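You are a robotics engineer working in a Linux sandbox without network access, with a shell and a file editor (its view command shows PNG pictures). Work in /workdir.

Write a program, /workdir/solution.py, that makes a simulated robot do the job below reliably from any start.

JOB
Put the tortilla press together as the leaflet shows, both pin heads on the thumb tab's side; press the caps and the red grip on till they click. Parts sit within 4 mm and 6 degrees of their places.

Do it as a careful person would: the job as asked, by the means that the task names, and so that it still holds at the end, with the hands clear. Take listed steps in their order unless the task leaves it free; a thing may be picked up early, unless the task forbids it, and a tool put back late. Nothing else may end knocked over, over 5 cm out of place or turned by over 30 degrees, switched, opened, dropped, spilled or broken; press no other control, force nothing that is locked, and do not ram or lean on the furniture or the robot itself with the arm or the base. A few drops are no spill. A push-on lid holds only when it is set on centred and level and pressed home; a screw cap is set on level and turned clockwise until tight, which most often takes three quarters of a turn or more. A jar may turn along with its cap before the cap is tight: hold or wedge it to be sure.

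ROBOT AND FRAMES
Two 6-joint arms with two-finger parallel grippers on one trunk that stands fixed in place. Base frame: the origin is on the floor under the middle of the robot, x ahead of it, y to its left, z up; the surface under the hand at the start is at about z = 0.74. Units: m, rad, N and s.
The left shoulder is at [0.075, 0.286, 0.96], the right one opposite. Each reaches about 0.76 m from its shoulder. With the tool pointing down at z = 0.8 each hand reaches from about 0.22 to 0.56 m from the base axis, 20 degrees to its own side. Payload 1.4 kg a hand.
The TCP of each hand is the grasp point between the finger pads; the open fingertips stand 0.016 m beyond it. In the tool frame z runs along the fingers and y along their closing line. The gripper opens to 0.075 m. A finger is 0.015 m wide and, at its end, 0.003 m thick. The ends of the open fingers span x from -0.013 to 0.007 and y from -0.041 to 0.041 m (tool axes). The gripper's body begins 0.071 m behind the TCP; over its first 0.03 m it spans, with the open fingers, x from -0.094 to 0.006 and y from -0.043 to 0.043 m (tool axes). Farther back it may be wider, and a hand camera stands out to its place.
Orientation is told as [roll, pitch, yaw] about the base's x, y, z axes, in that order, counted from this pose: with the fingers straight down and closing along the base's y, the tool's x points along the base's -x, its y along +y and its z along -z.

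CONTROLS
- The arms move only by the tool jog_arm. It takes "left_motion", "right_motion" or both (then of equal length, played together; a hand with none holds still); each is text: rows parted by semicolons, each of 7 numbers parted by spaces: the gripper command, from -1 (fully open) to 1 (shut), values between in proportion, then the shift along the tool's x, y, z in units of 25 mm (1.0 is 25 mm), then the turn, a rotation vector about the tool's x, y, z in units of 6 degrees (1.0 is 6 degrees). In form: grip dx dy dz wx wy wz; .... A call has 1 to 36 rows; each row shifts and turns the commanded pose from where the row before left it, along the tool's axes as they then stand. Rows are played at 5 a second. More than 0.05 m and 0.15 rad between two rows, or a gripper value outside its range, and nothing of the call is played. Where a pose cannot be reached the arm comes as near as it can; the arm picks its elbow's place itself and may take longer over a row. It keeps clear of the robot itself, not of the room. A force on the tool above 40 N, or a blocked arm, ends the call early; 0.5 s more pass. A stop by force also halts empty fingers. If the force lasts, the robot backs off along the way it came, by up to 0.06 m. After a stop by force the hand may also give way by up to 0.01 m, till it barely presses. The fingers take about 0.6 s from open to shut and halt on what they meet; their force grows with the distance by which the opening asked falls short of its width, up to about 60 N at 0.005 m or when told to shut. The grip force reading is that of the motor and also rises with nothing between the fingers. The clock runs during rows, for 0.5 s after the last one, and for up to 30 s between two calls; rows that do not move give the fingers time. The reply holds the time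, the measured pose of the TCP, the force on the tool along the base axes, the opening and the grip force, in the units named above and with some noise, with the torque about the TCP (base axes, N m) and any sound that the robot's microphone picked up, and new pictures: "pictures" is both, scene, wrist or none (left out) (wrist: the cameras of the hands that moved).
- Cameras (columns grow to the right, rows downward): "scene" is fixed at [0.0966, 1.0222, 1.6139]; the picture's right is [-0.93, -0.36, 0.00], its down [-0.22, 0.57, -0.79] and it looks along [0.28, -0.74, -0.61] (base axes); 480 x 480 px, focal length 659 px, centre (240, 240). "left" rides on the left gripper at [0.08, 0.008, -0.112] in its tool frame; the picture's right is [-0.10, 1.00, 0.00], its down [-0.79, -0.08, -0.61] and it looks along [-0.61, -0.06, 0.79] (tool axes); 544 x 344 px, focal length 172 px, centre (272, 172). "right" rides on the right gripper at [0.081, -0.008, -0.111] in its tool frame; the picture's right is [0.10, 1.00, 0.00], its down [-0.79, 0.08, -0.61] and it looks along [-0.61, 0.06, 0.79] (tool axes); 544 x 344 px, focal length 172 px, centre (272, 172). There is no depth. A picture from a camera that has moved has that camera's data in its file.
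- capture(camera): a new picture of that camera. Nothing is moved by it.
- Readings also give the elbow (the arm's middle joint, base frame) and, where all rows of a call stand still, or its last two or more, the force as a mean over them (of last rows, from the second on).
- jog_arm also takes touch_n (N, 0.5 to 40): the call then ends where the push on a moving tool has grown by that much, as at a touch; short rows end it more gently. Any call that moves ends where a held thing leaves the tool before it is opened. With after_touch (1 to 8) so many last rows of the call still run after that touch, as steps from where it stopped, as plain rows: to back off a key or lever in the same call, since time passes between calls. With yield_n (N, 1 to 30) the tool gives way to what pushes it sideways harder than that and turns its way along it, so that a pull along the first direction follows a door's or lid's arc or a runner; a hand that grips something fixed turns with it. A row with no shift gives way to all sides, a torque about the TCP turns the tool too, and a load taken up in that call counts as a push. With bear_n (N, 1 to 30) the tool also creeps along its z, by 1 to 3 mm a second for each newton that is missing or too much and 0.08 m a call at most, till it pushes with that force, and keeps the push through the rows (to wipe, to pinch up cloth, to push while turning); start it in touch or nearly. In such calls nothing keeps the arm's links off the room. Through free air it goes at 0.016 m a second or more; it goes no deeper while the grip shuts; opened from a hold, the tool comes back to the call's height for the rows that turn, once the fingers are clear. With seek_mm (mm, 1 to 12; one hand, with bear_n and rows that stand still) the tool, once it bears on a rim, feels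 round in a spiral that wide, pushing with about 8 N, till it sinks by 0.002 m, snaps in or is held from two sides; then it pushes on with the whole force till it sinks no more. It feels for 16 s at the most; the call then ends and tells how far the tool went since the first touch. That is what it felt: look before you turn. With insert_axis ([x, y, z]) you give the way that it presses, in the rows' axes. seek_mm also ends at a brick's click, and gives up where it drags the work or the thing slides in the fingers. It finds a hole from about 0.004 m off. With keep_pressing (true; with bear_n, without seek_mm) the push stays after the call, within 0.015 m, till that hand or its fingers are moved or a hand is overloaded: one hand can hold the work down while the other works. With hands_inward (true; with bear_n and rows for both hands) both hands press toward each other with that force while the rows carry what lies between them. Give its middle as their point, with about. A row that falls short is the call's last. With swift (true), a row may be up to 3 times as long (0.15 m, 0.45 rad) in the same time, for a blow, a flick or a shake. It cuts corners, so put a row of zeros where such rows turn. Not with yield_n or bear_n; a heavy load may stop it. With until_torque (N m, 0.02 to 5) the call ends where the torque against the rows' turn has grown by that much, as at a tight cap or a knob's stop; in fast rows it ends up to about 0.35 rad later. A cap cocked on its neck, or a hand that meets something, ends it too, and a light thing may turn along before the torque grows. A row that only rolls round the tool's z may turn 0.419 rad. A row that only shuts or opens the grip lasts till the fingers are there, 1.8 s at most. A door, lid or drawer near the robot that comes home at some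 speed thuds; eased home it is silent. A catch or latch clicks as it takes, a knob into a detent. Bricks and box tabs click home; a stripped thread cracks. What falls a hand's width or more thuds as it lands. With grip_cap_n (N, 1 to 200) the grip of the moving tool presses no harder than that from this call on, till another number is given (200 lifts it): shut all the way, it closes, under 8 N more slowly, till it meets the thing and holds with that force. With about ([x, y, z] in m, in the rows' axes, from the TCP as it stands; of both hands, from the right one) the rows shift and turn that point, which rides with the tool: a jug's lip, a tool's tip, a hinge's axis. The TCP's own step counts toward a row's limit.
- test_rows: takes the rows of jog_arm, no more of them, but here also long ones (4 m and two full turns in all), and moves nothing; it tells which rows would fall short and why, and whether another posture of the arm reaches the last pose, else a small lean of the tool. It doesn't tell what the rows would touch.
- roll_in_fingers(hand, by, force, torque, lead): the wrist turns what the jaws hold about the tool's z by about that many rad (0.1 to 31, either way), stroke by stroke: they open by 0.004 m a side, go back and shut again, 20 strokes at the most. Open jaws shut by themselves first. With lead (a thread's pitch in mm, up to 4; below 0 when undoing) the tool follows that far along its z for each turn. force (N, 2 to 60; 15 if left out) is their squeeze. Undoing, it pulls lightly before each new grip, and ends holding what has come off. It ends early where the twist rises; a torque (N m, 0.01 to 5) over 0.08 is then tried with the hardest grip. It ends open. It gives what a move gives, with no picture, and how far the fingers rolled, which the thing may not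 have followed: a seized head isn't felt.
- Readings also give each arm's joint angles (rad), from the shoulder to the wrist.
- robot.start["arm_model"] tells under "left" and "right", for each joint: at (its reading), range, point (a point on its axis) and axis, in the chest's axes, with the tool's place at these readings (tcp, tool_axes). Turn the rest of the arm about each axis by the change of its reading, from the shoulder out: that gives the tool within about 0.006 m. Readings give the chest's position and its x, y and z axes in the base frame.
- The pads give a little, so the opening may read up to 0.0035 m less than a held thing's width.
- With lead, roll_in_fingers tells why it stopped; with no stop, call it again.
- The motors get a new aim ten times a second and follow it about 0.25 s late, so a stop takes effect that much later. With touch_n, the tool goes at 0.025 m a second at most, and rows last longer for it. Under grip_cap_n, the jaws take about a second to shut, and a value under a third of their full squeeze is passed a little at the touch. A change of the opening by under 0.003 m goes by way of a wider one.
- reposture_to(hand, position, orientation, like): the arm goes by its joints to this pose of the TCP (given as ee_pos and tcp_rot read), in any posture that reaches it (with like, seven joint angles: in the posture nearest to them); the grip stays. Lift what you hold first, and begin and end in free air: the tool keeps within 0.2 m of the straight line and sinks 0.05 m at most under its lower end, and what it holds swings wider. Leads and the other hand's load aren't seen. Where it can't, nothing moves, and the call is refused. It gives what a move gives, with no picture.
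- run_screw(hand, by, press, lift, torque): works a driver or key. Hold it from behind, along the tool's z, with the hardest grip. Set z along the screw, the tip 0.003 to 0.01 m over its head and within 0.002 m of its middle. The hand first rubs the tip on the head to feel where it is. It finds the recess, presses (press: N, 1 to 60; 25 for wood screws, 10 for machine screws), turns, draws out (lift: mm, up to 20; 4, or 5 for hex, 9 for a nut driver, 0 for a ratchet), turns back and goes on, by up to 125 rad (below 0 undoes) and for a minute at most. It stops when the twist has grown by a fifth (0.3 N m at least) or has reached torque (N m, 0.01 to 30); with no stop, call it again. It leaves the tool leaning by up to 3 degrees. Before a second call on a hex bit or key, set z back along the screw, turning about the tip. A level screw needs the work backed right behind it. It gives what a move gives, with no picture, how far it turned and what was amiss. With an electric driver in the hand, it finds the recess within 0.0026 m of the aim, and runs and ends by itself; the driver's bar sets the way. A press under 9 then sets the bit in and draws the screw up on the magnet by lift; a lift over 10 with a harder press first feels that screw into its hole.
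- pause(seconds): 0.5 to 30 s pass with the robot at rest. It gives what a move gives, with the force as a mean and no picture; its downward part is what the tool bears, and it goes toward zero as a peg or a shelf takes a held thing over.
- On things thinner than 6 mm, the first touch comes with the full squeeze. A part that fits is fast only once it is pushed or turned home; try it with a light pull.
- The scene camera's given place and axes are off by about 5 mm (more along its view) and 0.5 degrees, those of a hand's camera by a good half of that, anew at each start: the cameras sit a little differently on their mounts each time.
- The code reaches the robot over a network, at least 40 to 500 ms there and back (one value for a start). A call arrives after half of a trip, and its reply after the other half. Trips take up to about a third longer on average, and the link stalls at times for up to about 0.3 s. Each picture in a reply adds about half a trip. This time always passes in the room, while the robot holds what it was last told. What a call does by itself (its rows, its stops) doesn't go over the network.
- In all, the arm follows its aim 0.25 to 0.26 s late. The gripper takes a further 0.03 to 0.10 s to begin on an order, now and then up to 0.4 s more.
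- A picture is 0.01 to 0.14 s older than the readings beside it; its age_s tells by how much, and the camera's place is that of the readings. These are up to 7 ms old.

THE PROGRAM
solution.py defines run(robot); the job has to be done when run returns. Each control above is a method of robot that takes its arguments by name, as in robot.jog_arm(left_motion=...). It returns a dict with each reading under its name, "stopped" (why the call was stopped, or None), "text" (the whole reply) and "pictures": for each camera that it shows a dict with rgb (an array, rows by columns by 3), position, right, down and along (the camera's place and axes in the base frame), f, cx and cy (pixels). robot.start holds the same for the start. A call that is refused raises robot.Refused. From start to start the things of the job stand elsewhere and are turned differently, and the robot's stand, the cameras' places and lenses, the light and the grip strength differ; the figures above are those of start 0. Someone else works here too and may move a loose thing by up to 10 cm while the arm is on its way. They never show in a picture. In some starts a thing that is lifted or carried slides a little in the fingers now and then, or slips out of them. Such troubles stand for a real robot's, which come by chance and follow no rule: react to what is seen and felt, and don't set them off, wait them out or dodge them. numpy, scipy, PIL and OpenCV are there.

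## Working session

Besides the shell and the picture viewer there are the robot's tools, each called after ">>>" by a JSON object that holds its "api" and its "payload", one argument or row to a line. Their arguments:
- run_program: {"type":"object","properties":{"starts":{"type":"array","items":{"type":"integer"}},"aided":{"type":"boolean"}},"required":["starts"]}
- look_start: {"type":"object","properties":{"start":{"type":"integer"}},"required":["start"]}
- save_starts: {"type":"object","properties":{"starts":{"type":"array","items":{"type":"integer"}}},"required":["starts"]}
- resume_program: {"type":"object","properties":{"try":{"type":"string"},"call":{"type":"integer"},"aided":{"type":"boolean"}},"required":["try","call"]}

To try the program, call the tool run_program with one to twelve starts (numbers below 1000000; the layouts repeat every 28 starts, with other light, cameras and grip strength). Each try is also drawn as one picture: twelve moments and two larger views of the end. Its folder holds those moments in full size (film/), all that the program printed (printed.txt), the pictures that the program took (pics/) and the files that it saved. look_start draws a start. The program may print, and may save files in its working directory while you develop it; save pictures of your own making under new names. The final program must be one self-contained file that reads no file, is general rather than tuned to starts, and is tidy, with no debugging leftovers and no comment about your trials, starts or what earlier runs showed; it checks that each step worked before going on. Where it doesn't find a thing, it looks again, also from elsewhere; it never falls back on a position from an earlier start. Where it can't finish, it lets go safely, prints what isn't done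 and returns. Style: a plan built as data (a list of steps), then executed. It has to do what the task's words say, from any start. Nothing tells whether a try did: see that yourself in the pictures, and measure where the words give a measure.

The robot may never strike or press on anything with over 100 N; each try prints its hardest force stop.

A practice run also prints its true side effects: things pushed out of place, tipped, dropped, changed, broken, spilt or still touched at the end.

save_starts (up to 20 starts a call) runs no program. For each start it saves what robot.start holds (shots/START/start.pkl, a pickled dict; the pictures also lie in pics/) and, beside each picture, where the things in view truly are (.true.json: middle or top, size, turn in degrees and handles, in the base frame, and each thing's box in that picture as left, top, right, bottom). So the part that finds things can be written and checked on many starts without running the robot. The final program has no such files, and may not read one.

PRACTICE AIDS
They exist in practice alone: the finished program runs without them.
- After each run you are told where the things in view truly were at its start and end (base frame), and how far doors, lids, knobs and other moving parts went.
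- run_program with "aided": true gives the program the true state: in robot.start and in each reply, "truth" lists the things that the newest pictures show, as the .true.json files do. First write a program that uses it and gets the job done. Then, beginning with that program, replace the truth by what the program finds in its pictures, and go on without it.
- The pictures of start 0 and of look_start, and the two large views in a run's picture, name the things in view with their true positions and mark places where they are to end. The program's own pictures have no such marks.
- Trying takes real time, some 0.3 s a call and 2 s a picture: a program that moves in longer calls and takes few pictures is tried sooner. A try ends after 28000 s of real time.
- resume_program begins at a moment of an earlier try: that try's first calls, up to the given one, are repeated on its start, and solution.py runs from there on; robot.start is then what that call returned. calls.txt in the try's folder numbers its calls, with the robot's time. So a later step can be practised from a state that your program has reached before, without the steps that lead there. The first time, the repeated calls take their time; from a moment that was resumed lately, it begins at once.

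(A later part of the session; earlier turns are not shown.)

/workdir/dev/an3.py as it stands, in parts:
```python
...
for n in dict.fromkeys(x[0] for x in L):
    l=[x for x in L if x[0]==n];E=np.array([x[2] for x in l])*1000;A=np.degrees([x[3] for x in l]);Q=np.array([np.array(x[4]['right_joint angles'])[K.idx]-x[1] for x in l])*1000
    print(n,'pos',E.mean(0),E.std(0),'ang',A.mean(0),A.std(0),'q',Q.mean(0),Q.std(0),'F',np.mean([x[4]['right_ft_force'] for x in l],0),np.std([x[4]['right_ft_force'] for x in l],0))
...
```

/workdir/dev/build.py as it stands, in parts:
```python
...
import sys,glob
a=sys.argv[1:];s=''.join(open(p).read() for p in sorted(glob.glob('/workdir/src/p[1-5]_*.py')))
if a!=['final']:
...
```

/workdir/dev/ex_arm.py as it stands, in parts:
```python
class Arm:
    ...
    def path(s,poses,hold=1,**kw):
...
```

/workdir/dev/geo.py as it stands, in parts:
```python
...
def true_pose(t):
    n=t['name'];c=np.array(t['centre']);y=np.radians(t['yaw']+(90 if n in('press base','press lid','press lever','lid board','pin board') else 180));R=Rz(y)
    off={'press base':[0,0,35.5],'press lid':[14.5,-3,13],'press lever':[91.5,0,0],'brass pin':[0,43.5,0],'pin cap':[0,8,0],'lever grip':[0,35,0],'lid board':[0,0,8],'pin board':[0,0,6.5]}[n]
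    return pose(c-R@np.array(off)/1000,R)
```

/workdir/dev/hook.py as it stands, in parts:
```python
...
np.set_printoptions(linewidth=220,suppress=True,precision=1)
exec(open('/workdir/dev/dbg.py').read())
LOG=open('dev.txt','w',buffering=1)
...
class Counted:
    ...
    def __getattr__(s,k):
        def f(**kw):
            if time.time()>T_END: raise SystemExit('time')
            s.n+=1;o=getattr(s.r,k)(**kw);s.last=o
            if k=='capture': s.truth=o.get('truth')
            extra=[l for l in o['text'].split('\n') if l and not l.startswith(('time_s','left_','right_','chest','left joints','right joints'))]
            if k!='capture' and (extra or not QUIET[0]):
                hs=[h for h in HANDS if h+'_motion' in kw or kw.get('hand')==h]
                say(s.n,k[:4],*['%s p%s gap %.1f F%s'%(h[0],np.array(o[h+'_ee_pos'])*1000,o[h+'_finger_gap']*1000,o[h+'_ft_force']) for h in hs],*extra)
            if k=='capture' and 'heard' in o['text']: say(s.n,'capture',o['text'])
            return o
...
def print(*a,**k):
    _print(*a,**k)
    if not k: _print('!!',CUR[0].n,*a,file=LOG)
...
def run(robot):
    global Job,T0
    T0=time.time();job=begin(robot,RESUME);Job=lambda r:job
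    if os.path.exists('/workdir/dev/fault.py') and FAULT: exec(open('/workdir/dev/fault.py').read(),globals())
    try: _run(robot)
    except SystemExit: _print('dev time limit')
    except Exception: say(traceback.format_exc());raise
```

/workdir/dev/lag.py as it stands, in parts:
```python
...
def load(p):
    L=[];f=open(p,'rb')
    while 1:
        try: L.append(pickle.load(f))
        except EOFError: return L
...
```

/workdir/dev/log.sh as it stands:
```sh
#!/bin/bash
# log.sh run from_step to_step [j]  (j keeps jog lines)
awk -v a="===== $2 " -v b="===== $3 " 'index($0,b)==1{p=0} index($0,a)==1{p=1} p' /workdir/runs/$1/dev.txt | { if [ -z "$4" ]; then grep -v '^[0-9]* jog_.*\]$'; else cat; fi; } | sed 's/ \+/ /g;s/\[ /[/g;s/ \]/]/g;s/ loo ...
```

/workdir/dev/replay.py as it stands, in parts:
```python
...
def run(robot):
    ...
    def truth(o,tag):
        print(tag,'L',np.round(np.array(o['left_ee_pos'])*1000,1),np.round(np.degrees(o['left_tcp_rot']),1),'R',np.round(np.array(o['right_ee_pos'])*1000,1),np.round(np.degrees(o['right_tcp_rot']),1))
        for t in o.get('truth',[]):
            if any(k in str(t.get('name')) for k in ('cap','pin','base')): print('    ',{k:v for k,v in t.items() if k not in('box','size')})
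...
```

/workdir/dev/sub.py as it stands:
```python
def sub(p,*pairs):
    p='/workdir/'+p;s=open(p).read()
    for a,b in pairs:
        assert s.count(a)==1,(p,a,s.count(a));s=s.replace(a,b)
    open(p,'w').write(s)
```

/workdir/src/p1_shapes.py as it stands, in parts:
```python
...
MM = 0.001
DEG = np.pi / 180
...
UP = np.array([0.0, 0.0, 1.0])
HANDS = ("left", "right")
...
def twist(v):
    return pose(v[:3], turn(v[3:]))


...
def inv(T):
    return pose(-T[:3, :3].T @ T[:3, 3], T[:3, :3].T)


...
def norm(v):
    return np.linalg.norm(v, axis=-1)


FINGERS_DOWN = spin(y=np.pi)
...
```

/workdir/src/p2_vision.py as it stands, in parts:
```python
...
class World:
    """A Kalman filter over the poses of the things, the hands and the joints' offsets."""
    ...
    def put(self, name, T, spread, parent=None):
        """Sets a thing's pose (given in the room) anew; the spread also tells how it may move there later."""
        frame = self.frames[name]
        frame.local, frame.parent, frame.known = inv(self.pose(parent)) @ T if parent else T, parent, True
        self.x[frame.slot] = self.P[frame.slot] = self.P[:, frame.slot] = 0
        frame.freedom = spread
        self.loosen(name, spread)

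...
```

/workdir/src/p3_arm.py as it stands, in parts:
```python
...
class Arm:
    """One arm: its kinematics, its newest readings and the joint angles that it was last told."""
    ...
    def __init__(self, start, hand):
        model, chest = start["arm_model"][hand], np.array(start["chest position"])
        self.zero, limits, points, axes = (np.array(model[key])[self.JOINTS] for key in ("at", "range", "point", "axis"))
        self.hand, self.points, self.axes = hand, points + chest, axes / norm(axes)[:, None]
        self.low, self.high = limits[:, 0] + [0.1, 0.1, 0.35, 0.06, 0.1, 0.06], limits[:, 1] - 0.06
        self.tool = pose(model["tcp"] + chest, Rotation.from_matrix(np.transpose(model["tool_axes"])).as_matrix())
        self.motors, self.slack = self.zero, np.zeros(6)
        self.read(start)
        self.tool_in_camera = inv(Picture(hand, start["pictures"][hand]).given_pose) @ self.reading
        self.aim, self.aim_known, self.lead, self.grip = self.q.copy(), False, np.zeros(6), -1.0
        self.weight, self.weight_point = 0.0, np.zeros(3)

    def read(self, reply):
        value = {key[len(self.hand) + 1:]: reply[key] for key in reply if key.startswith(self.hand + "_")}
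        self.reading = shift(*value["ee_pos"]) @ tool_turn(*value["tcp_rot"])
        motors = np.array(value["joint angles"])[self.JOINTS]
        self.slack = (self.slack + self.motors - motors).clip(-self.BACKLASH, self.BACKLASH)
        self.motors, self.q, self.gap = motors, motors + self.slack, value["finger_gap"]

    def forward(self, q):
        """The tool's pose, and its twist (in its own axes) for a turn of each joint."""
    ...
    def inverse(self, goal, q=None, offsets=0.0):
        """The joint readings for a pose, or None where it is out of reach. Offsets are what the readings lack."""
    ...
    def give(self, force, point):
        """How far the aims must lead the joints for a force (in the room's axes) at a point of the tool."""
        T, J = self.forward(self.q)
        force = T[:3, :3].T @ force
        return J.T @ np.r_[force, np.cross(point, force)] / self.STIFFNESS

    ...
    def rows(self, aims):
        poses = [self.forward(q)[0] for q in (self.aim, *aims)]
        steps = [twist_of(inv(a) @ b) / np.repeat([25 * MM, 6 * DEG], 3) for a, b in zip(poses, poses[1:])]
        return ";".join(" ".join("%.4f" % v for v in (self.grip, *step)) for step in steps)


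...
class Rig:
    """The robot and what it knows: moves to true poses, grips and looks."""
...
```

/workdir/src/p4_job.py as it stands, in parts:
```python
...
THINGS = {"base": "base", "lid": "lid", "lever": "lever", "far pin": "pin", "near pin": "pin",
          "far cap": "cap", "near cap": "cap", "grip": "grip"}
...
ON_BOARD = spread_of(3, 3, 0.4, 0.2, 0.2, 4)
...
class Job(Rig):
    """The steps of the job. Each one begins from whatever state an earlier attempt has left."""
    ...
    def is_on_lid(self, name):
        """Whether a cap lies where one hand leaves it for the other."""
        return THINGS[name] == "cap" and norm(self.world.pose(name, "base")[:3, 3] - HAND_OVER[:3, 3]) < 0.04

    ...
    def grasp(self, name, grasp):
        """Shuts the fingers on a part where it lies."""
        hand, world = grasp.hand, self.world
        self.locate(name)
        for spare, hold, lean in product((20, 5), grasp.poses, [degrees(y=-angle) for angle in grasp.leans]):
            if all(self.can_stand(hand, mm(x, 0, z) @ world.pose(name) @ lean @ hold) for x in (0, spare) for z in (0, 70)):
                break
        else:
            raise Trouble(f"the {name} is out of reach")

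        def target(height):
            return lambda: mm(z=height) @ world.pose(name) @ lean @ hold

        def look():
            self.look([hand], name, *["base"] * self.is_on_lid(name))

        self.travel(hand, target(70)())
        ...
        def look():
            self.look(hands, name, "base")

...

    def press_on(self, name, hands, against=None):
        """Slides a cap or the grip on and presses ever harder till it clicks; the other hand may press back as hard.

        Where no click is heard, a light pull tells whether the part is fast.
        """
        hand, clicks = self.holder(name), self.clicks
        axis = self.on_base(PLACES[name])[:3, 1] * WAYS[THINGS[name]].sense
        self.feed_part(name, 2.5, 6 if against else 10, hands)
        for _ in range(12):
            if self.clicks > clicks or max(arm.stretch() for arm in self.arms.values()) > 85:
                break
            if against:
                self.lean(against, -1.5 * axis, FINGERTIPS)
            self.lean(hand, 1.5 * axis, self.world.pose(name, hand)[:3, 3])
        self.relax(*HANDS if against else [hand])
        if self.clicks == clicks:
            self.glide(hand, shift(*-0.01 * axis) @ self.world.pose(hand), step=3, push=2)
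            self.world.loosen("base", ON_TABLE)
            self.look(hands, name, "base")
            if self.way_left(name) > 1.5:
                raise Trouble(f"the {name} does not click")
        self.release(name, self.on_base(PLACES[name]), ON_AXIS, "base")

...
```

>>> {"api": "run_program", "payload": {
  "starts": [600018,2013,500016,1012,7001,8002],
  "aided": true
}}

```text
start 600018: the program crashed; ended at 426 s after 297 calls; force stops 0; side effects: none; picture: runs/039_start600018/film.png
truly, at the start (base frame, m): press base middle [0.504, 0.044, 0.775], turned -89.0 degrees; press lid middle [0.519, 0.339, 0.769], turned -82.0 degrees; press lever middle [0.527, 0.217, 0.767], turned -82.0 degrees; brass pin middle [0.45, -0.209, 0.757], turned -180.0 degrees; brass pin middle [0.505, -0.209, 0.757], turned -180.0 degrees; lever grip middle [0.612, -0.205, 0.759], turned -180.0 degrees; pin cap middle [0.559, -0.162, 0.757], turned 180.0 degrees; pin cap middle [0.559, -0.222, 0.757], turned 180.0 degrees; lid board middle [0.515, 0.301, 0.748], turned -82.0 degrees; pin board middle [0.525, -0.205, 0.746], turned -90.0 degrees
truly, at the end (base frame, m): press base middle [0.36, 0.011, 0.775], turned -88.0 degrees; press lid middle [0.374, 0.008, 0.773], turned -87.0 degrees; press lever middle [0.527, 0.217, 0.767], turned -82.0 degrees; brass pin middle [0.456, 0.014, 0.77], turned -178.0 degrees; brass pin middle [0.506, -0.209, 0.757], turned 178.0 degrees; lever grip middle [0.616, -0.204, 0.759], turned 0.0 degrees; pin cap middle [0.561, -0.162, 0.757], turned 179.0 degrees; pin cap middle [0.561, -0.222, 0.757], turned 179.0 degrees; pin board middle [0.526, -0.204, 0.746], turned -90.0 degrees; tortilla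 press leaflet middle [0.766, -0.052, 0.873], turned -90.0 degrees; lid board middle [0.515, 0.301, 0.748], turned -82.0 degrees; blue napkin middle [0.771, -0.497, 0.756], its own corners [[0.82, -0.481, 0.741], [0.792, -0.409, 0.757], [0.704, -0.571, 0.743], [0.81, -0.578, 0.742]], 29% lying open
0:7/26s 1:26/79s 2:80/216s 3:179/430s Traceback (most recent call last):
  File "<frozen runpy>", line 203, in _run_module_as_main
  File "<frozen runpy>", line 88, in _run_code
  File "solution.py", line 1852, in run
    try: _run(robot)
         ~~~~^^^^^^^
  File "solution.py", line 1722, in run
    step.action(job, *step.parts)
    ~~~~~~~~~~~^^^^^^^^^^^^^^^^^^
  File "solution.py", line 1844, in action
    say('=====',k,step.title);n=job.robot.n;step.action(job,*a)
                                            ~~~~~~~~~~~^^^^^^^^
  File "solution.py", line 1629, in fit_cap
    self.hand_over(cap)
    ~~~~~~~~~~~~~~^^^^^
  File "solution.py", line 1814, in g
    say('>',name,*[x for x in a if isinstance(x,(str,int,float))]);r=f(self,*a,**k)
                                                                     ~^^^^^^^^^^^^^
  File "solution.py", line 1613, in hand_over
    self.pick(cap, GRASPS["cap"])
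    ~~~~~~~~~^^^^^^^^^^^^^^^^^^^^
  File "solution.py", line 1347, in pick
    self.grasp(name, grasp)
    ~~~~~~~~~~^^^^^^^^^^^^^
  File "solution.py", line 1814, in g
    say('>',name,*[x for x in a if isinstance(x,(str,int,float))]);r=f(self,*a,**k)
                                                                     ~^^^^^^^^^^^^^
  File "solution.py", line 1315, in grasp
    look()
    ~~~~^^
  File "solution.py", line 1310, in look
    self.look([hand], name, *["base"] * self.is_on_lid(name))
                             ~~~~~~~~~^~~~~~~~~~~~~~~~~~~~~~
TypeError: can't multiply sequence by non-int of type 'numpy.bool'

start 2013: the program crashed; ended at 307 s after 257 calls; force stops 0; side effects: none; picture: runs/039_start2013/film.png
truly, at the start (base frame, m): press base middle [0.515, -0.002, 0.775], turned -88.0 degrees; press lid middle [0.54, 0.324, 0.769], turned -89.0 degrees; press lever middle [0.531, 0.202, 0.767], turned -89.0 degrees; brass pin middle [0.45, -0.209, 0.757], turned -180.0 degrees; brass pin middle [0.505, -0.209, 0.757], turned -180.0 degrees; lever grip middle [0.612, -0.205, 0.759], turned -180.0 degrees; pin cap middle [0.559, -0.162, 0.757], turned 180.0 degrees; pin cap middle [0.559, -0.222, 0.757], turned 180.0 degrees; pin board middle [0.525, -0.205, 0.746], turned -90.0 degrees; lid board middle [0.531, 0.287, 0.748], turned -89.0 degrees
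truly, at the end (base frame, m): press base middle [0.327, 0.006, 0.775], turned -92.0 degrees; press lid middle [0.341, 0.003, 0.773], turned -92.0 degrees; press lever middle [0.531, 0.202, 0.767], turned -89.0 degrees; brass pin middle [0.424, 0.002, 0.77], turned 178.0 degrees; brass pin middle [0.507, -0.209, 0.757], turned 0.0 degrees; lever grip middle [0.616, -0.205, 0.759], turned 0.0 degrees; pin cap middle [0.563, -0.162, 0.757], turned 0.0 degrees; pin cap middle [0.562, -0.222, 0.757], turned 1.0 degrees; pin board middle [0.527, -0.205, 0.746], turned -90.0 degrees; tortilla press leaflet middle [0.805, -0.043, 0.873], turned -90.0 degrees; lid board middle [0.531, 0.287, 0.748], turned -89.0 degrees; blue napkin middle [0.771, -0.497, 0.756], its own corners [[0.82, -0.481, 0.741], [0.792, -0.409, 0.757], [0.704, -0.571, 0.743], [0.81, -0.578, 0.742]], 29% lying open
0:7/24s 1:26/66s 2:82/196s 3:137/336s Traceback (most recent call last):
  File "<frozen runpy>", line 203, in _run_module_as_main
  File "<frozen runpy>", line 88, in _run_code
  File "solution.py", line 1852, in run
    try: _run(robot)
         ~~~~^^^^^^^
  File "solution.py", line 1722, in run
    step.action(job, *step.parts)
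    ~~~~~~~~~~~^^^^^^^^^^^^^^^^^^
  File "solution.py", line 1844, in action
    say('=====',k,step.title);n=job.robot.n;step.action(job,*a)
                                            ~~~~~~~~~~~^^^^^^^^
  File "solution.py", line 1629, in fit_cap
    self.hand_over(cap)
    ~~~~~~~~~~~~~~^^^^^
  File "solution.py", line 1814, in g
    say('>',name,*[x for x in a if isinstance(x,(str,int,float))]);r=f(self,*a,**k)
                                                                     ~^^^^^^^^^^^^^
  File "solution.py", line 1613, in hand_over
    self.pick(cap, GRASPS["cap"])
    ~~~~~~~~~^^^^^^^^^^^^^^^^^^^^
  File "solution.py", line 1347, in pick
    self.grasp(name, grasp)
    ~~~~~~~~~~^^^^^^^^^^^^^
  File "solution.py", line 1814, in g
    say('>',name,*[x for x in a if isinstance(x,(str,int,float))]);r=f(self,*a,**k)
                                                                     ~^^^^^^^^^^^^^
  File "solution.py", line 1315, in grasp
    look()
    ~~~~^^
  File "solution.py", line 1310, in look
    self.look([hand], name, *["base"] * self.is_on_lid(name))
                             ~~~~~~~~~^~~~~~~~~~~~~~~~~~~~~~
TypeError: can't multiply sequence by non-int of type 'numpy.bool'

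start 500016: the program crashed; ended at 316 s after 242 calls; force stops 0; side effects: none; picture: runs/039_start500016/film.png
truly, at the start (base frame, m): press base middle [0.527, 0.021, 0.775], turned -99.0 degrees; press lid middle [0.553, 0.342, 0.769], turned -95.0 degrees; press lever middle [0.533, 0.221, 0.767], turned -95.0 degrees; brass pin middle [0.45, -0.209, 0.757], turned -180.0 degrees; brass pin middle [0.505, -0.209, 0.757], turned -180.0 degrees; lever grip middle [0.612, -0.205, 0.759], turned -180.0 degrees; pin cap middle [0.559, -0.162, 0.757], turned 180.0 degrees; pin cap middle [0.559, -0.222, 0.757], turned 180.0 degrees; lid board middle [0.54, 0.306, 0.748], turned -95.0 degrees; pin board middle [0.525, -0.205, 0.746], turned -90.0 degrees
truly, at the end (base frame, m): press base middle [0.369, 0.008, 0.775], turned -89.0 degrees; press lid middle [0.384, 0.005, 0.773], turned -88.0 degrees; press lever middle [0.533, 0.221, 0.767], turned -95.0 degrees; brass pin middle [0.466, 0.009, 0.77], turned 1.0 degrees; brass pin middle [0.505, -0.209, 0.757], turned 180.0 degrees; lever grip middle [0.612, -0.205, 0.759], turned -180.0 degrees; pin cap middle [0.561, -0.162, 0.757], turned 0.0 degrees; pin cap middle [0.561, -0.222, 0.757], turned 0.0 degrees; pin board middle [0.525, -0.205, 0.746], turned -90.0 degrees; lid board middle [0.541, 0.306, 0.748], turned -95.0 degrees; tortilla press leaflet middle [0.79, 0.037, 0.873], turned -92.0 degrees; blue napkin middle [0.771, -0.497, 0.756], its own corners [[0.82, -0.481, 0.741], [0.792, -0.409, 0.757], [0.704, -0.57, 0.743], [0.81, -0.578, 0.742]], 29% lying open
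0:7/20s 1:31/73s lay the lid into the low fork: the lid's knuckle rests on the fork
2:45/203s 3:115/326s Traceback (most recent call last):
  File "<frozen runpy>", line 203, in _run_module_as_main
  File "<frozen runpy>", line 88, in _run_code
  File "solution.py", line 1852, in run
    try: _run(robot)
         ~~~~^^^^^^^
  File "solution.py", line 1722, in run
    step.action(job, *step.parts)
    ~~~~~~~~~~~^^^^^^^^^^^^^^^^^^
  File "solution.py", line 1844, in action
    say('=====',k,step.title);n=job.robot.n;step.action(job,*a)
                                            ~~~~~~~~~~~^^^^^^^^
  File "solution.py", line 1629, in fit_cap
    self.hand_over(cap)
    ~~~~~~~~~~~~~~^^^^^
  File "solution.py", line 1814, in g
    say('>',name,*[x for x in a if isinstance(x,(str,int,float))]);r=f(self,*a,**k)
                                                                     ~^^^^^^^^^^^^^
  File "solution.py", line 1613, in hand_over
    self.pick(cap, GRASPS["cap"])
    ~~~~~~~~~^^^^^^^^^^^^^^^^^^^^
  File "solution.py", line 1347, in pick
    self.grasp(name, grasp)
    ~~~~~~~~~~^^^^^^^^^^^^^
  File "solution.py", line 1814, in g
    say('>',name,*[x for x in a if isinstance(x,(str,int,float))]);r=f(self,*a,**k)
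                                                                     ~^^^^^^^^^^^^^
  File "solution.py", line 1315, in grasp
    look()
    ~~~~^^
  File "solution.py", line 1310, in look
    self.look([hand], name, *["base"] * self.is_on_lid(name))
                             ~~~~~~~~~^~~~~~~~~~~~~~~~~~~~~~
TypeError: can't multiply sequence by non-int of type 'numpy.bool'

start 1012: the program crashed; ended at 428 s after 309 calls; force stops 0; side effects: none; picture: runs/039_start1012/film.png
truly, at the start (base frame, m): press base middle [0.538, 0.056, 0.775], turned -78.0 degrees; press lid middle [0.549, 0.381, 0.769], turned -96.0 degrees; press lever middle [0.525, 0.261, 0.767], turned -96.0 degrees; brass pin middle [0.436, -0.165, 0.757], turned -178.0 degrees; brass pin middle [0.491, -0.163, 0.757], turned -178.0 degrees; lever grip middle [0.598, -0.155, 0.759], turned -178.0 degrees; pin cap middle [0.544, -0.114, 0.757], turned -178.0 degrees; pin cap middle [0.546, -0.174, 0.757], turned -178.0 degrees; lid board middle [0.535, 0.345, 0.748], turned -96.0 degrees; pin board middle [0.511, -0.158, 0.746], turned -88.0 degrees
truly, at the end (base frame, m): press base middle [0.378, 0.024, 0.775], turned -89.0 degrees; press lid middle [0.392, 0.022, 0.773], turned -89.0 degrees; press lever middle [0.525, 0.261, 0.767], turned -96.0 degrees; brass pin middle [0.475, 0.024, 0.77], turned -179.0 degrees; brass pin middle [0.495, -0.162, 0.757], turned -179.0 degrees; lever grip middle [0.604, -0.155, 0.759], turned 1.0 degrees; pin cap middle [0.549, -0.114, 0.757], turned 3.0 degrees; pin cap middle [0.55, -0.174, 0.757], turned 3.0 degrees; pin board middle [0.514, -0.158, 0.746], turned -89.0 degrees; lid board middle [0.535,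 0.345, 0.748], turned -96.0 degrees; tortilla press leaflet middle [0.805, 0.045, 0.873], turned -92.0 degrees; blue napkin middle [0.771, -0.447, 0.756], its own corners [[0.82, -0.431, 0.741], [0.792, -0.359, 0.757], [0.704, -0.521, 0.743], [0.81, -0.528, 0.742]], 29% lying open
0:7/23s 1:28/91s lay the lid into the low fork: the lid's knuckle rests on the fork
2:47/223s 3:181/438s Traceback (most recent call last):
  File "<frozen runpy>", line 203, in _run_module_as_main
  File "<frozen runpy>", line 88, in _run_code
  File "solution.py", line 1852, in run
    try: _run(robot)
         ~~~~^^^^^^^
  File "solution.py", line 1722, in run
    step.action(job, *step.parts)
    ~~~~~~~~~~~^^^^^^^^^^^^^^^^^^
  File "solution.py", line 1844, in action
    say('=====',k,step.title);n=job.robot.n;step.action(job,*a)
                                            ~~~~~~~~~~~^^^^^^^^
  File "solution.py", line 1629, in fit_cap
    self.hand_over(cap)
    ~~~~~~~~~~~~~~^^^^^
  File "solution.py", line 1814, in g
    say('>',name,*[x for x in a if isinstance(x,(str,int,float))]);r=f(self,*a,**k)
                                                                     ~^^^^^^^^^^^^^
  File "solution.py", line 1613, in hand_over
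    self.pick(cap, GRASPS["cap"])
    ~~~~~~~~~^^^^^^^^^^^^^^^^^^^^
  File "solution.py", line 1347, in pick
    self.grasp(name, grasp)
    ~~~~~~~~~~^^^^^^^^^^^^^
  File "solution.py", line 1814, in g
    say('>',name,*[x for x in a if isinstance(x,(str,int,float))]);r=f(self,*a,**k)
                                                                     ~^^^^^^^^^^^^^
  File "solution.py", line 1315, in grasp
    look()
    ~~~~^^
  File "solution.py", line 1310, in look
    self.look([hand], name, *["base"] * self.is_on_lid(name))
                             ~~~~~~~~~^~~~~~~~~~~~~~~~~~~~~~
TypeError: can't multiply sequence by non-int of type 'numpy.bool'

start 7001: the program crashed; ended at 377 s after 270 calls; force stops 0; side effects: none; picture: runs/039_start7001/film.png
truly, at the start (base frame, m): press base middle [0.503, 0.013, 0.775], turned -85.0 degrees; press lid middle [0.539, 0.321, 0.769], turned -87.0 degrees; press lever middle [0.536, 0.198, 0.767], turned -87.0 degrees; brass pin middle [0.45, -0.209, 0.757], turned -180.0 degrees; brass pin middle [0.505, -0.209, 0.757], turned -180.0 degrees; lever grip middle [0.612, -0.205, 0.759], turned -180.0 degrees; pin cap middle [0.559, -0.162, 0.757], turned 180.0 degrees; pin cap middle [0.559, -0.222, 0.757], turned 180.0 degrees; lid board middle [0.532, 0.283, 0.748], turned -87.0 degrees; pin board middle [0.525, -0.205, 0.746], turned -90.0 degrees
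truly, at the end (base frame, m): press base middle [0.354, -0.002, 0.775], turned -89.0 degrees; press lid middle [0.368, -0.004, 0.773], turned -89.0 degrees; press lever middle [0.536, 0.198, 0.767], turned -87.0 degrees; brass pin middle [0.451, -0.002, 0.77], turned 1.0 degrees; brass pin middle [0.505, -0.209, 0.757], turned 112.0 degrees; lever grip middle [0.612, -0.205, 0.759], turned -180.0 degrees; pin cap middle [0.559, -0.162, 0.757], turned 180.0 degrees; pin cap middle [0.559, -0.222, 0.757], turned 180.0 degrees; pin board middle [0.525, -0.205, 0.746], turned -90.0 degrees; lid board middle [0.532, 0.283, 0.748], turned -87.0 degrees; tortilla press leaflet middle [0.781, 0.108, 0.873], turned -89.0 degrees; blue napkin middle [0.771, -0.497, 0.756], its own corners [[0.82, -0.481, 0.741], [0.792, -0.409, 0.757], [0.704, -0.57, 0.743], [0.81, -0.578, 0.742]], 29% lying open
0:7/24s 1:22/69s lay the lid into the low fork: the lid has slipped out of the left hand
lay the lid into the low fork: the lid has slipped out of the left hand
2:73/266s 3:108/374s Traceback (most recent call last):
  File "<frozen runpy>", line 203, in _run_module_as_main
  File "<frozen runpy>", line 88, in _run_code
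  File "solution.py", line 1852, in run
    try: _run(robot)
         ~~~~^^^^^^^
  File "solution.py", line 1722, in run
    step.action(job, *step.parts)
    ~~~~~~~~~~~^^^^^^^^^^^^^^^^^^
  File "solution.py", line 1844, in action
    say('=====',k,step.title);n=job.robot.n;step.action(job,*a)
                                            ~~~~~~~~~~~^^^^^^^^
  File "solution.py", line 1629, in fit_cap
    self.hand_over(cap)
    ~~~~~~~~~~~~~~^^^^^
  File "solution.py", line 1814, in g
    say('>',name,*[x for x in a if isinstance(x,(str,int,float))]);r=f(self,*a,**k)
                                                                     ~^^^^^^^^^^^^^
  File "solution.py", line 1613, in hand_over
    self.pick(cap, GRASPS["cap"])
    ~~~~~~~~~^^^^^^^^^^^^^^^^^^^^
  File "solution.py", line 1347, in pick
    self.grasp(name, grasp)
    ~~~~~~~~~~^^^^^^^^^^^^^
  File "solution.py", line 1814, in g
    say('>',name,*[x for x in a if isinstance(x,(str,int,float))]);r=f(self,*a,**k)
                                                                     ~^^^^^^^^^^^^^
  File "solution.py", line 1315, in grasp
    look()
    ~~~~^^
  File "solution.py", line 1310, in look
    self.look([hand], name, *["base"] * self.is_on_lid(name))
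                             ~~~~~~~~~^~~~~~~~~~~~~~~~~~~~~~
TypeError: can't multiply sequence by non-int of type 'numpy.bool'

start 8002: the program crashed; ended at 305 s after 209 calls; force stops 0; side effects: none; picture: runs/039_start8002/film.png
truly, at the start (base frame, m): press base middle [0.537, -0.044, 0.775], turned -90.0 degrees; press lid middle [0.548, 0.23, 0.769], turned -91.0 degrees; press lever middle [0.536, 0.108, 0.767], turned -91.0 degrees; brass pin middle [0.45, -0.309, 0.757], turned -180.0 degrees; brass pin middle [0.505, -0.309, 0.757], turned -180.0 degrees; lever grip middle [0.612, -0.305, 0.759], turned -180.0 degrees; pin cap middle [0.559, -0.262, 0.757], turned 180.0 degrees; pin cap middle [0.559, -0.322, 0.757], turned 180.0 degrees; pin board middle [0.525, -0.305, 0.746], turned -90.0 degrees; lid board middle [0.538, 0.193, 0.748], turned -91.0 degrees
truly, at the end (base frame, m): press base middle [0.339, 0.0, 0.775], turned -88.0 degrees; press lid middle [0.353, -0.002, 0.773], turned -87.0 degrees; press lever middle [0.536, 0.108, 0.767], turned -91.0 degrees; brass pin middle [0.436, 0.002, 0.77], turned 2.0 degrees; brass pin middle [0.505, -0.309, 0.757], turned -180.0 degrees; lever grip middle [0.613, -0.304, 0.759], turned -180.0 degrees; pin cap middle [0.562, -0.261, 0.757], turned 0.0 degrees; pin cap middle [0.562, -0.321, 0.757], turned 0.0 degrees; pin board middle [0.526, -0.304, 0.746], turned -90.0 degrees; tortilla press leaflet middle [0.787, -0.029, 0.873], turned -94.0 degrees; lid board middle [0.538, 0.193, 0.748], turned -91.0 degrees; blue napkin middle [0.771, -0.597, 0.756], its own corners [[0.821, -0.581, 0.741], [0.792, -0.509, 0.757], [0.704, -0.67, 0.743], [0.81, -0.678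, 0.742]], 29% lying open
0:7/24s 1:26/79s 2:59/190s 3:112/322s Traceback (most recent call last):
  File "<frozen runpy>", line 203, in _run_module_as_main
  File "<frozen runpy>", line 88, in _run_code
  File "solution.py", line 1852, in run
    try: _run(robot)
         ~~~~^^^^^^^
  File "solution.py", line 1722, in run
    step.action(job, *step.parts)
    ~~~~~~~~~~~^^^^^^^^^^^^^^^^^^
  File "solution.py", line 1844, in action
    say('=====',k,step.title);n=job.robot.n;step.action(job,*a)
                                            ~~~~~~~~~~~^^^^^^^^
  File "solution.py", line 1629, in fit_cap
    self.hand_over(cap)
    ~~~~~~~~~~~~~~^^^^^
  File "solution.py", line 1814, in g
    say('>',name,*[x for x in a if isinstance(x,(str,int,float))]);r=f(self,*a,**k)
                                                                     ~^^^^^^^^^^^^^
  File "solution.py", line 1613, in hand_over
    self.pick(cap, GRASPS["cap"])
    ~~~~~~~~~^^^^^^^^^^^^^^^^^^^^
  File "solution.py", line 1347, in pick
    self.grasp(name, grasp)
    ~~~~~~~~~~^^^^^^^^^^^^^
  File "solution.py", line 1814, in g
    say('>',name,*[x for x in a if isinstance(x,(str,int,float))]);r=f(self,*a,**k)
                                                                     ~^^^^^^^^^^^^^
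  File "solution.py", line 1315, in grasp
    look()
    ~~~~^^
  File "solution.py", line 1310, in look
    self.look([hand], name, *["base"] * self.is_on_lid(name))
                             ~~~~~~~~~^~~~~~~~~~~~~~~~~~~~~~
TypeError: can't multiply sequence by non-int of type 'numpy.bool'
```

```bash
cd /workdir && python3 - <<'E'
exec(open('dev/sub.py').read())
sub('src/p4_job.py',('''            self.look([hand], name, *["base"] * self.is_on_lid(name))
''','''            self.look([hand], *([name, "base"] if self.is_on_lid(name) else [name]))
'''))
E
cat > dev/mock.py <<'E'
"""offline smoke test: perfect robot, vision believes its own predictions. mock.py [start] [fault rate] [seed]"""
import sys,pickle,json,glob,time,traceback
exec(''.join(open(p).read() for p in sorted(glob.glob('/workdir/src/p[1-5]_*.py'))))
sys.path.insert(0,'/workdir/dev');from geo import true_pose
S=int(sys.argv[1]) if sys.argv[1:] else 0;RATE=float(sys.argv[2]) if sys.argv[2:] else 0;rng=np.random.default_rng(int(sys.argv[3]) if sys.argv[3:] else 0)
start=pickle.load(open('/workdir/shots/%d/start.pkl'%S,'rb'))
truth=json.load(open(sorted(glob.glob('/workdir/shots/%d/pics/*scene.true.json'%S))[0]))['things']
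JOB=[None]
class Mock:
    class Refused(Exception): pass
    def __init__(s):
        s.start=start;s.arms={h:Arm(start,h) for h in HANDS};s.q={h:a.q for h,a in s.arms.items()};s.cmd={h:a.forward(a.q)[0] for h,a in s.arms.items()};s.gap={h:.075 for h in HANDS};s.n=0;s.leans=0
        s.cam={h:inv(a.tool_in_camera) for h,a in s.arms.items()};s.width={h:0 for h in HANDS}
    def reply(s,text=''):
        s.n+=1;o={'stopped':None,'text':text}
        if s.n>6000: raise SystemExit('endless')
        for h,a in s.arms.items():
            T=a.forward(s.q[h])[0];o[h+'_ee_pos']=T[:3,3];o[h+'_tcp_rot']=Rotation.from_matrix((T@inv(FINGERS_DOWN))[:3,:3]).as_euler('xyz');o[h+'_joint angles']=np.insert(s.q[h],2,0);o[h+'_finger_gap']=s.gap[h];o[h+'_ft_force']=[0,0,0];o[h+'_torque']=[0,0,0]
        return o
    def jog_arm(s,pictures=None,**kw):
        text=''
        for k,v in kw.items():
            if not k.endswith('_motion'): continue
            h=k[:-7];a=s.arms[h];rows=np.array([r.split() for r in v.split(';')],float);assert 1<=len(rows)<=36
            f=sys._getframe();names=[]
            while f: names.append(f.f_code.co_name);f=f.f_back
            for r in rows:
                assert norm(r[1:4])*.025<=.05 and norm(r[4:])*6*DEG<=.15 and abs(r[0])<=1,r
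                s.cmd[h]=s.cmd[h]@twist(r[1:]*np.repeat([25*MM,6*DEG],3))
            j=JOB[0].arms[h];a.q=s.q[h];a.low,a.high=j.low-0.3,j.high+0.05
            q=a.inverse(s.cmd[h],s.q[h])
            if q is None:
                q=a.inverse(s.cmd[h],j.aim)
            if q is None: text+='out of reach';s.cmd[h]=a.forward(s.q[h])[0]
            elif 'lean' not in names:
                borne=j.give(j.weight*UP,j.weight_point);q=q-borne;s.q[h]=np.clip(s.q[h],q-a.PLAY,q+a.PLAY)
            if 'lean' in names and 'press_on' in names:
                s.leans+=1
                if s.leans%7==0: text+='heard: snap'
            asked=(1-rows[-1][0])/2*.075
            if 'grasp' in names and asked<.001:
                f=sys._getframe()
                while f.f_code.co_name!='grasp': f=f.f_back
                s.width[h]=f.f_locals['grasp'].width*MM
            if asked>s.width[h] or rng.random()<RATE/3 and 'grasp' not in names: s.width[h]=0
            s.gap[h]=max(asked,s.width[h])
            if rng.random()<RATE/6: o=s.reply(text);o['stopped']='blocked';s.cmd={h:a.forward(s.q[h])[0] for h,a in s.arms.items()};return o
        return s.reply(text)
    def reposture_to(s,hand,position,orientation,like):
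        s.q[hand]=np.delete(like,2);s.cmd[hand]=s.arms[hand].forward(s.q[hand])[0];return s.reply()
    def pause(s,seconds): return s.reply()
    def capture(s,camera):
        s.n+=1;d=dict(start['pictures'][camera])
        if camera!='scene':
            T=s.arms[camera].forward(s.q[camera])[0]@s.cam[camera];d.update(position=T[:3,3],right=T[:3,0],down=T[:3,1],along=T[:3,2])
        return {'text':'','pictures':{camera:d}}
TN={'base':'press base','lid':'press lid','lever':'press lever','pin':'brass pin','cap':'pin cap','grip':'lever grip'}
def find(w,picture,name,*a,**k):
    t=[t for t in truth if t['name']==TN[THINGS[name]]][-1 if name.startswith('near') else 0];T=true_pose(t);T=T[1] if isinstance(T,tuple) else T
    w.put(name,T,ON_BOARD);return True
World.find=find;World.fit=lambda w,*a:{};World.confirm=lambda *a:False
World.observe=lambda w,pictures,wanted:[n for n in wanted if rng.random()<RATE/3]
Rig.calibrate=lambda *a:None
_init=Job.__init__
def init(j,r): JOB[0]=j;_init(j,r)
Job.__init__=init
m=Mock();t=time.time();run(m);print(m.n,'calls %.0f s'%(time.time()-t))
E
grep -n "def true_pose" -A22 dev/geo.py; OMP_NUM_THREADS=1 timeout 500 python3 dev/mock.py 0
```

```text
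32:def true_pose(t):
33-    n=t['name'];c=np.array(t['centre']);y=np.radians(t['yaw']+(90 if n in('press base','press lid','press lever','lid board','pin board') else 180));R=Rz(y)
34-    off={'press base':[0,0,35.5],'press lid':[14.5,-3,13],'press lever':[91.5,0,0],'brass pin':[0,43.5,0],'pin cap':[0,8,0],'lever grip':[0,35,0],'lid board':[0,0,8],'pin board':[0,0,6.5]}[n]
35-    return pose(c-R@np.array(off)/1000,R)
lay the lid into the low fork: the lid's hole is not in line with the fork's
lay the lid into the low fork: the lid's hole is not in line with the fork's
lay the lid into the low fork: the lid's hole is not in line with the fork's
lay the lid into the low fork: the lid's hole is not in line with the fork's
lay the lid into the low fork: the lid's hole is not in line with the fork's
lay the lid into the low fork: the lid's hole is not in line with the fork's
lay the lid into the low fork: the lid's hole is not in line with the fork's
Not done: lay the lid into the low fork; push the far pin through from the thumb tab's side; press the far cap on; lay the lever into the tall fork; push the near pin through from the thumb tab's side; press the near cap on; press the red grip on; take the hands clear
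234 calls 2 s
```

```bash
cd /workdir && dev/log.sh 039_start7001 2 3 j | grep -v "^ E" | head -90
```

```text
===== 2 lay the lid into the low fork
> grasp lid
30 jog_ l p[529.6 325.1 852] gap 74.9 F[0.5, -0.1, 1.9]
31 jog_ l p[530.4 325.3 851.7] gap 36.2 F[-0.1, -0.4, 2.1]
 32 l3.4/1.0 lid 0.80 [530.5 323.3 755.7] [0 0.1 3.1] x1
> steer left 3.5
33 jog_ l p[533 320.8 804.9] gap 36.2 F[0.2, 0.6, 1.2]
 34 l1.5/0.5 lid 0.66 [530.5 323.6 755.8] [0 0.1 3] x2
< steer 0.8
> steer left 1.7
35 jog_ l p[534.6 319.8 781.7] gap 36.2 F[0.4, 0.7, 1.6]
 36 l0.7/0.3 lid 0.65 [530.4 323.5 755.8] [0.1 0.2 3] x1
 trim 5 calls 2.8 -> 1.6 [1.5, 0.9, -0.5]
 42 l0.3/0.3 lid 0.67 [530.5 323.3 755.8] [0.2 0.1 3] x1
< steer 1.9
43 jog_ l p[532.5 321.3 781.7] gap 15.6 F[2.9, 0.2, -0.2]
44 jog_ l p[532.5 322.5 781.5] gap 15.6 F[-5.2, 0.7, -0.9]
45 jog_ l p[533 322.1 782] gap 15.6 F[-1.7, -0.4, -4.1]
46 jog_ l p[540.9 322.9 854.7] gap 0.0 F[0.1, -0.1, 0.1] stopped in row 9 (left hand): the held thing left the tool; the commanded pose is now the measured one
!! 46 lay the lid into the low fork: the lid has slipped out of the left hand
> recover
47 jog_ l p[541 323.1 854.6] gap 0.0 F[-0.5, 0.3, -0.3]
> withdraw left
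48 jog_ l p[540.1 323.3 872.6] gap 0.0 F[-0.7, 0.4, -2.1]
49 repo l p[539.2 323.7 872.4] gap 0.0 F[0.6, 0.5, -0.1]
50 jog_ l p[539.2 323.6 872.3] gap 0.0 F[-1.2, -0.4, -0.3]
> withdraw right
51 jog_ r p[299.1 -430.1 928.9] gap 75.0 F[0.4, 0.3, 0.8]
52 repo r p[298.6 -430.5 929] gap 75.0 F[0.5, 0.4, 0.1]
53 jog_ r p[298.5 -430.6 929] gap 75.0 F[0.5, -0.2, -1.0]
===== 2 lay the lid into the low fork
54 jog_ l p[518.4 371 912.3] gap 0.0 F[-9.9, -2.5, -2.2]
> search lid
 55 l0.0/0.0 lid 0.33 [540.1 324.4 829.4] [0.3 -2.1 3] x3
 55 find l0.2/0.0 lid True [529.6 323.7 754.4] [-0.3 -1.3 2.9] x8
> grasp lid
56 jog_ l p[534.4 320.3 849.9] gap 0.0 F[0.2, 0.1, 2.3]
57 jog_ l p[535.1 320.4 848.7] gap 36.1 F[0.6, 1.0, 1.6]
 58 l1.6/0.4 lid 0.70 [529 324.2 755.4] [0 -1 2.4] x1
> steer left 3.5
59 jog_ l p[527.5 321.8 806.3] gap 36.1 F[0.8, -0.1, 1.6]
 60 l1.6/0.4 lid 0.72 [529.3 324.1 755.2] [0.1 -0.9 2.3] x1
 trim 3 calls 4.1 -> 2.4 [-7.9, -1.1, 1.3]
 64 l0.5/0.1 lid 0.69 [529.3 324.2 755.3] [0.2 -0.7 2.3] x1
< steer 1.9
> steer left 1.7
65 jog_ l p[531.4 320.7 781.7] gap 36.1 F[0.4, 0.4, 2.5]
 66 l0.9/0.4 lid 0.72 [529.4 324 755.3] [0.3 -0.7 2.3] x1
 trim 1 calls 2.1 -> 1.3 [0.4, -2.0, 2.5]
 68 l0.9/0.3 lid 0.72 [529.5 323.9 755.4] [0.5 -0.7 2.3] x1
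< steer 1.9
69 jog_ l p[531.1 322.8 781.2] gap 15.4 F[0.6, -0.1, 6.5]
70 jog_ l p[531.4 321.7 781.3] gap 15.4 F[2.0, 0.7, 1.1]
71 jog_ l p[532 322.4 782] gap 15.4 F[-2.2, -0.9, -3.4]
72 jog_ l p[528 321.5 832.9] gap 15.4 F[-1.3, 0.5, -7.4]
 73 l0.0/0.0 lid 0.70 H[15.3 -0.3 24.7] [179.9 -15.8 -179.6] x1
74 jog_ r p[298.5 -430.5 929] gap 0.0 F[-0.6, 0.9, 0.2]
75 jog_ r p[496.5 -136.5 823.7] gap 0.0 F[1.1, 0.3, 2.0]
 76 r2.9/0.7 base 0.88 [357.5 -0.5 740] [0 0 0.3] x1
> enter_fork lid
77 jog_ l p[524.6 237.5 901] gap 0.0 F[-0.8, -0.5, -0.1] stopped in row 10 (left hand): the held thing left the tool; the commanded pose is now the measured one
!! 77 lay the lid into the low fork: the lid has slipped out of the left hand
> recover
78 jog_ l p[525.4 245.3 900.9] gap 0.0 F[-1.2, -0.4, -0.1]
> withdraw left
79 jog_ l p[525.4 245.3 900.9] gap 0.0 F[-2.1, 0.1, 0.2]
80 repo l p[525.3 244.7 901] gap 0.0 F[0.0, 0.2, 0.6]
81 jog_ l p[525.3 244.6 901.1] gap 0.0 F[1.2, 0.8, 0.2]
> withdraw right
82 jog_ r p[495 -137.7 878.9] gap 0.0 F[-0.6, 0.4, -2.6]
83 repo r p[494.2 -138.4 878] gap 0.0 F[-0.5, 0.4, -1.0]
84 jog_ r p[494.1 -138.3 877.9] gap 0.0 F[0.0, 0.1, 0.2]
===== 2 lay the lid into the low fork
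85 jog_ r p[300.4 -429 928.9] gap 0.0 F[3.4, -0.4, 0.6]
86 repo r p[300.6 -428.8 928.6] gap 0.0 F[-0.7, 0.5, -0.3]
87 jog_ r p[300.6 -428.9 928.6] gap 0.0 F[-1.4, 0.6, -0.8]
88 jog_ l p[500.9 184.4 911.5] gap 0.0 F[-8.6, 2.6, -2.5]
> search lid
 89 l0.5/0.1 lid 0.27 [524 237.7 874.8] [-0.2 -2.9 1.3] x3
 89 find l0.2/0.0 lid True [530.7 323.6 755.8] [0.4 -0.5 1.2] x8
> grasp lid
90 jog_ l p[533.6 327 854.8] gap 0.0 F[-0.7, -0.3, 1.4]
91 jog_ l p[534.9 327 854.6] gap 36.3 F[0.9, 0.6, 1.3]
 92 l4.1/0.2 lid 0.69 [531 322.4 755.5] [0 -1.1 1.2] x1
> steer left 3.5
93 jog_ l p[529.6 317 801.4] gap 36.3 F[0.8, 0.9, 1.9]
 94 l2.2/0.2 lid 0.72 [531.2 322.3 755] [0.1 -1 1.2] x1
 trim 1 calls 3.6 -> 2.3 [-4.7, -1.4, 0.8]
 96 l0.5/0.1 lid 0.73 [531.2 322.3 755.1] [0.2 -0.8 1.1] x1
< steer 3.3
```

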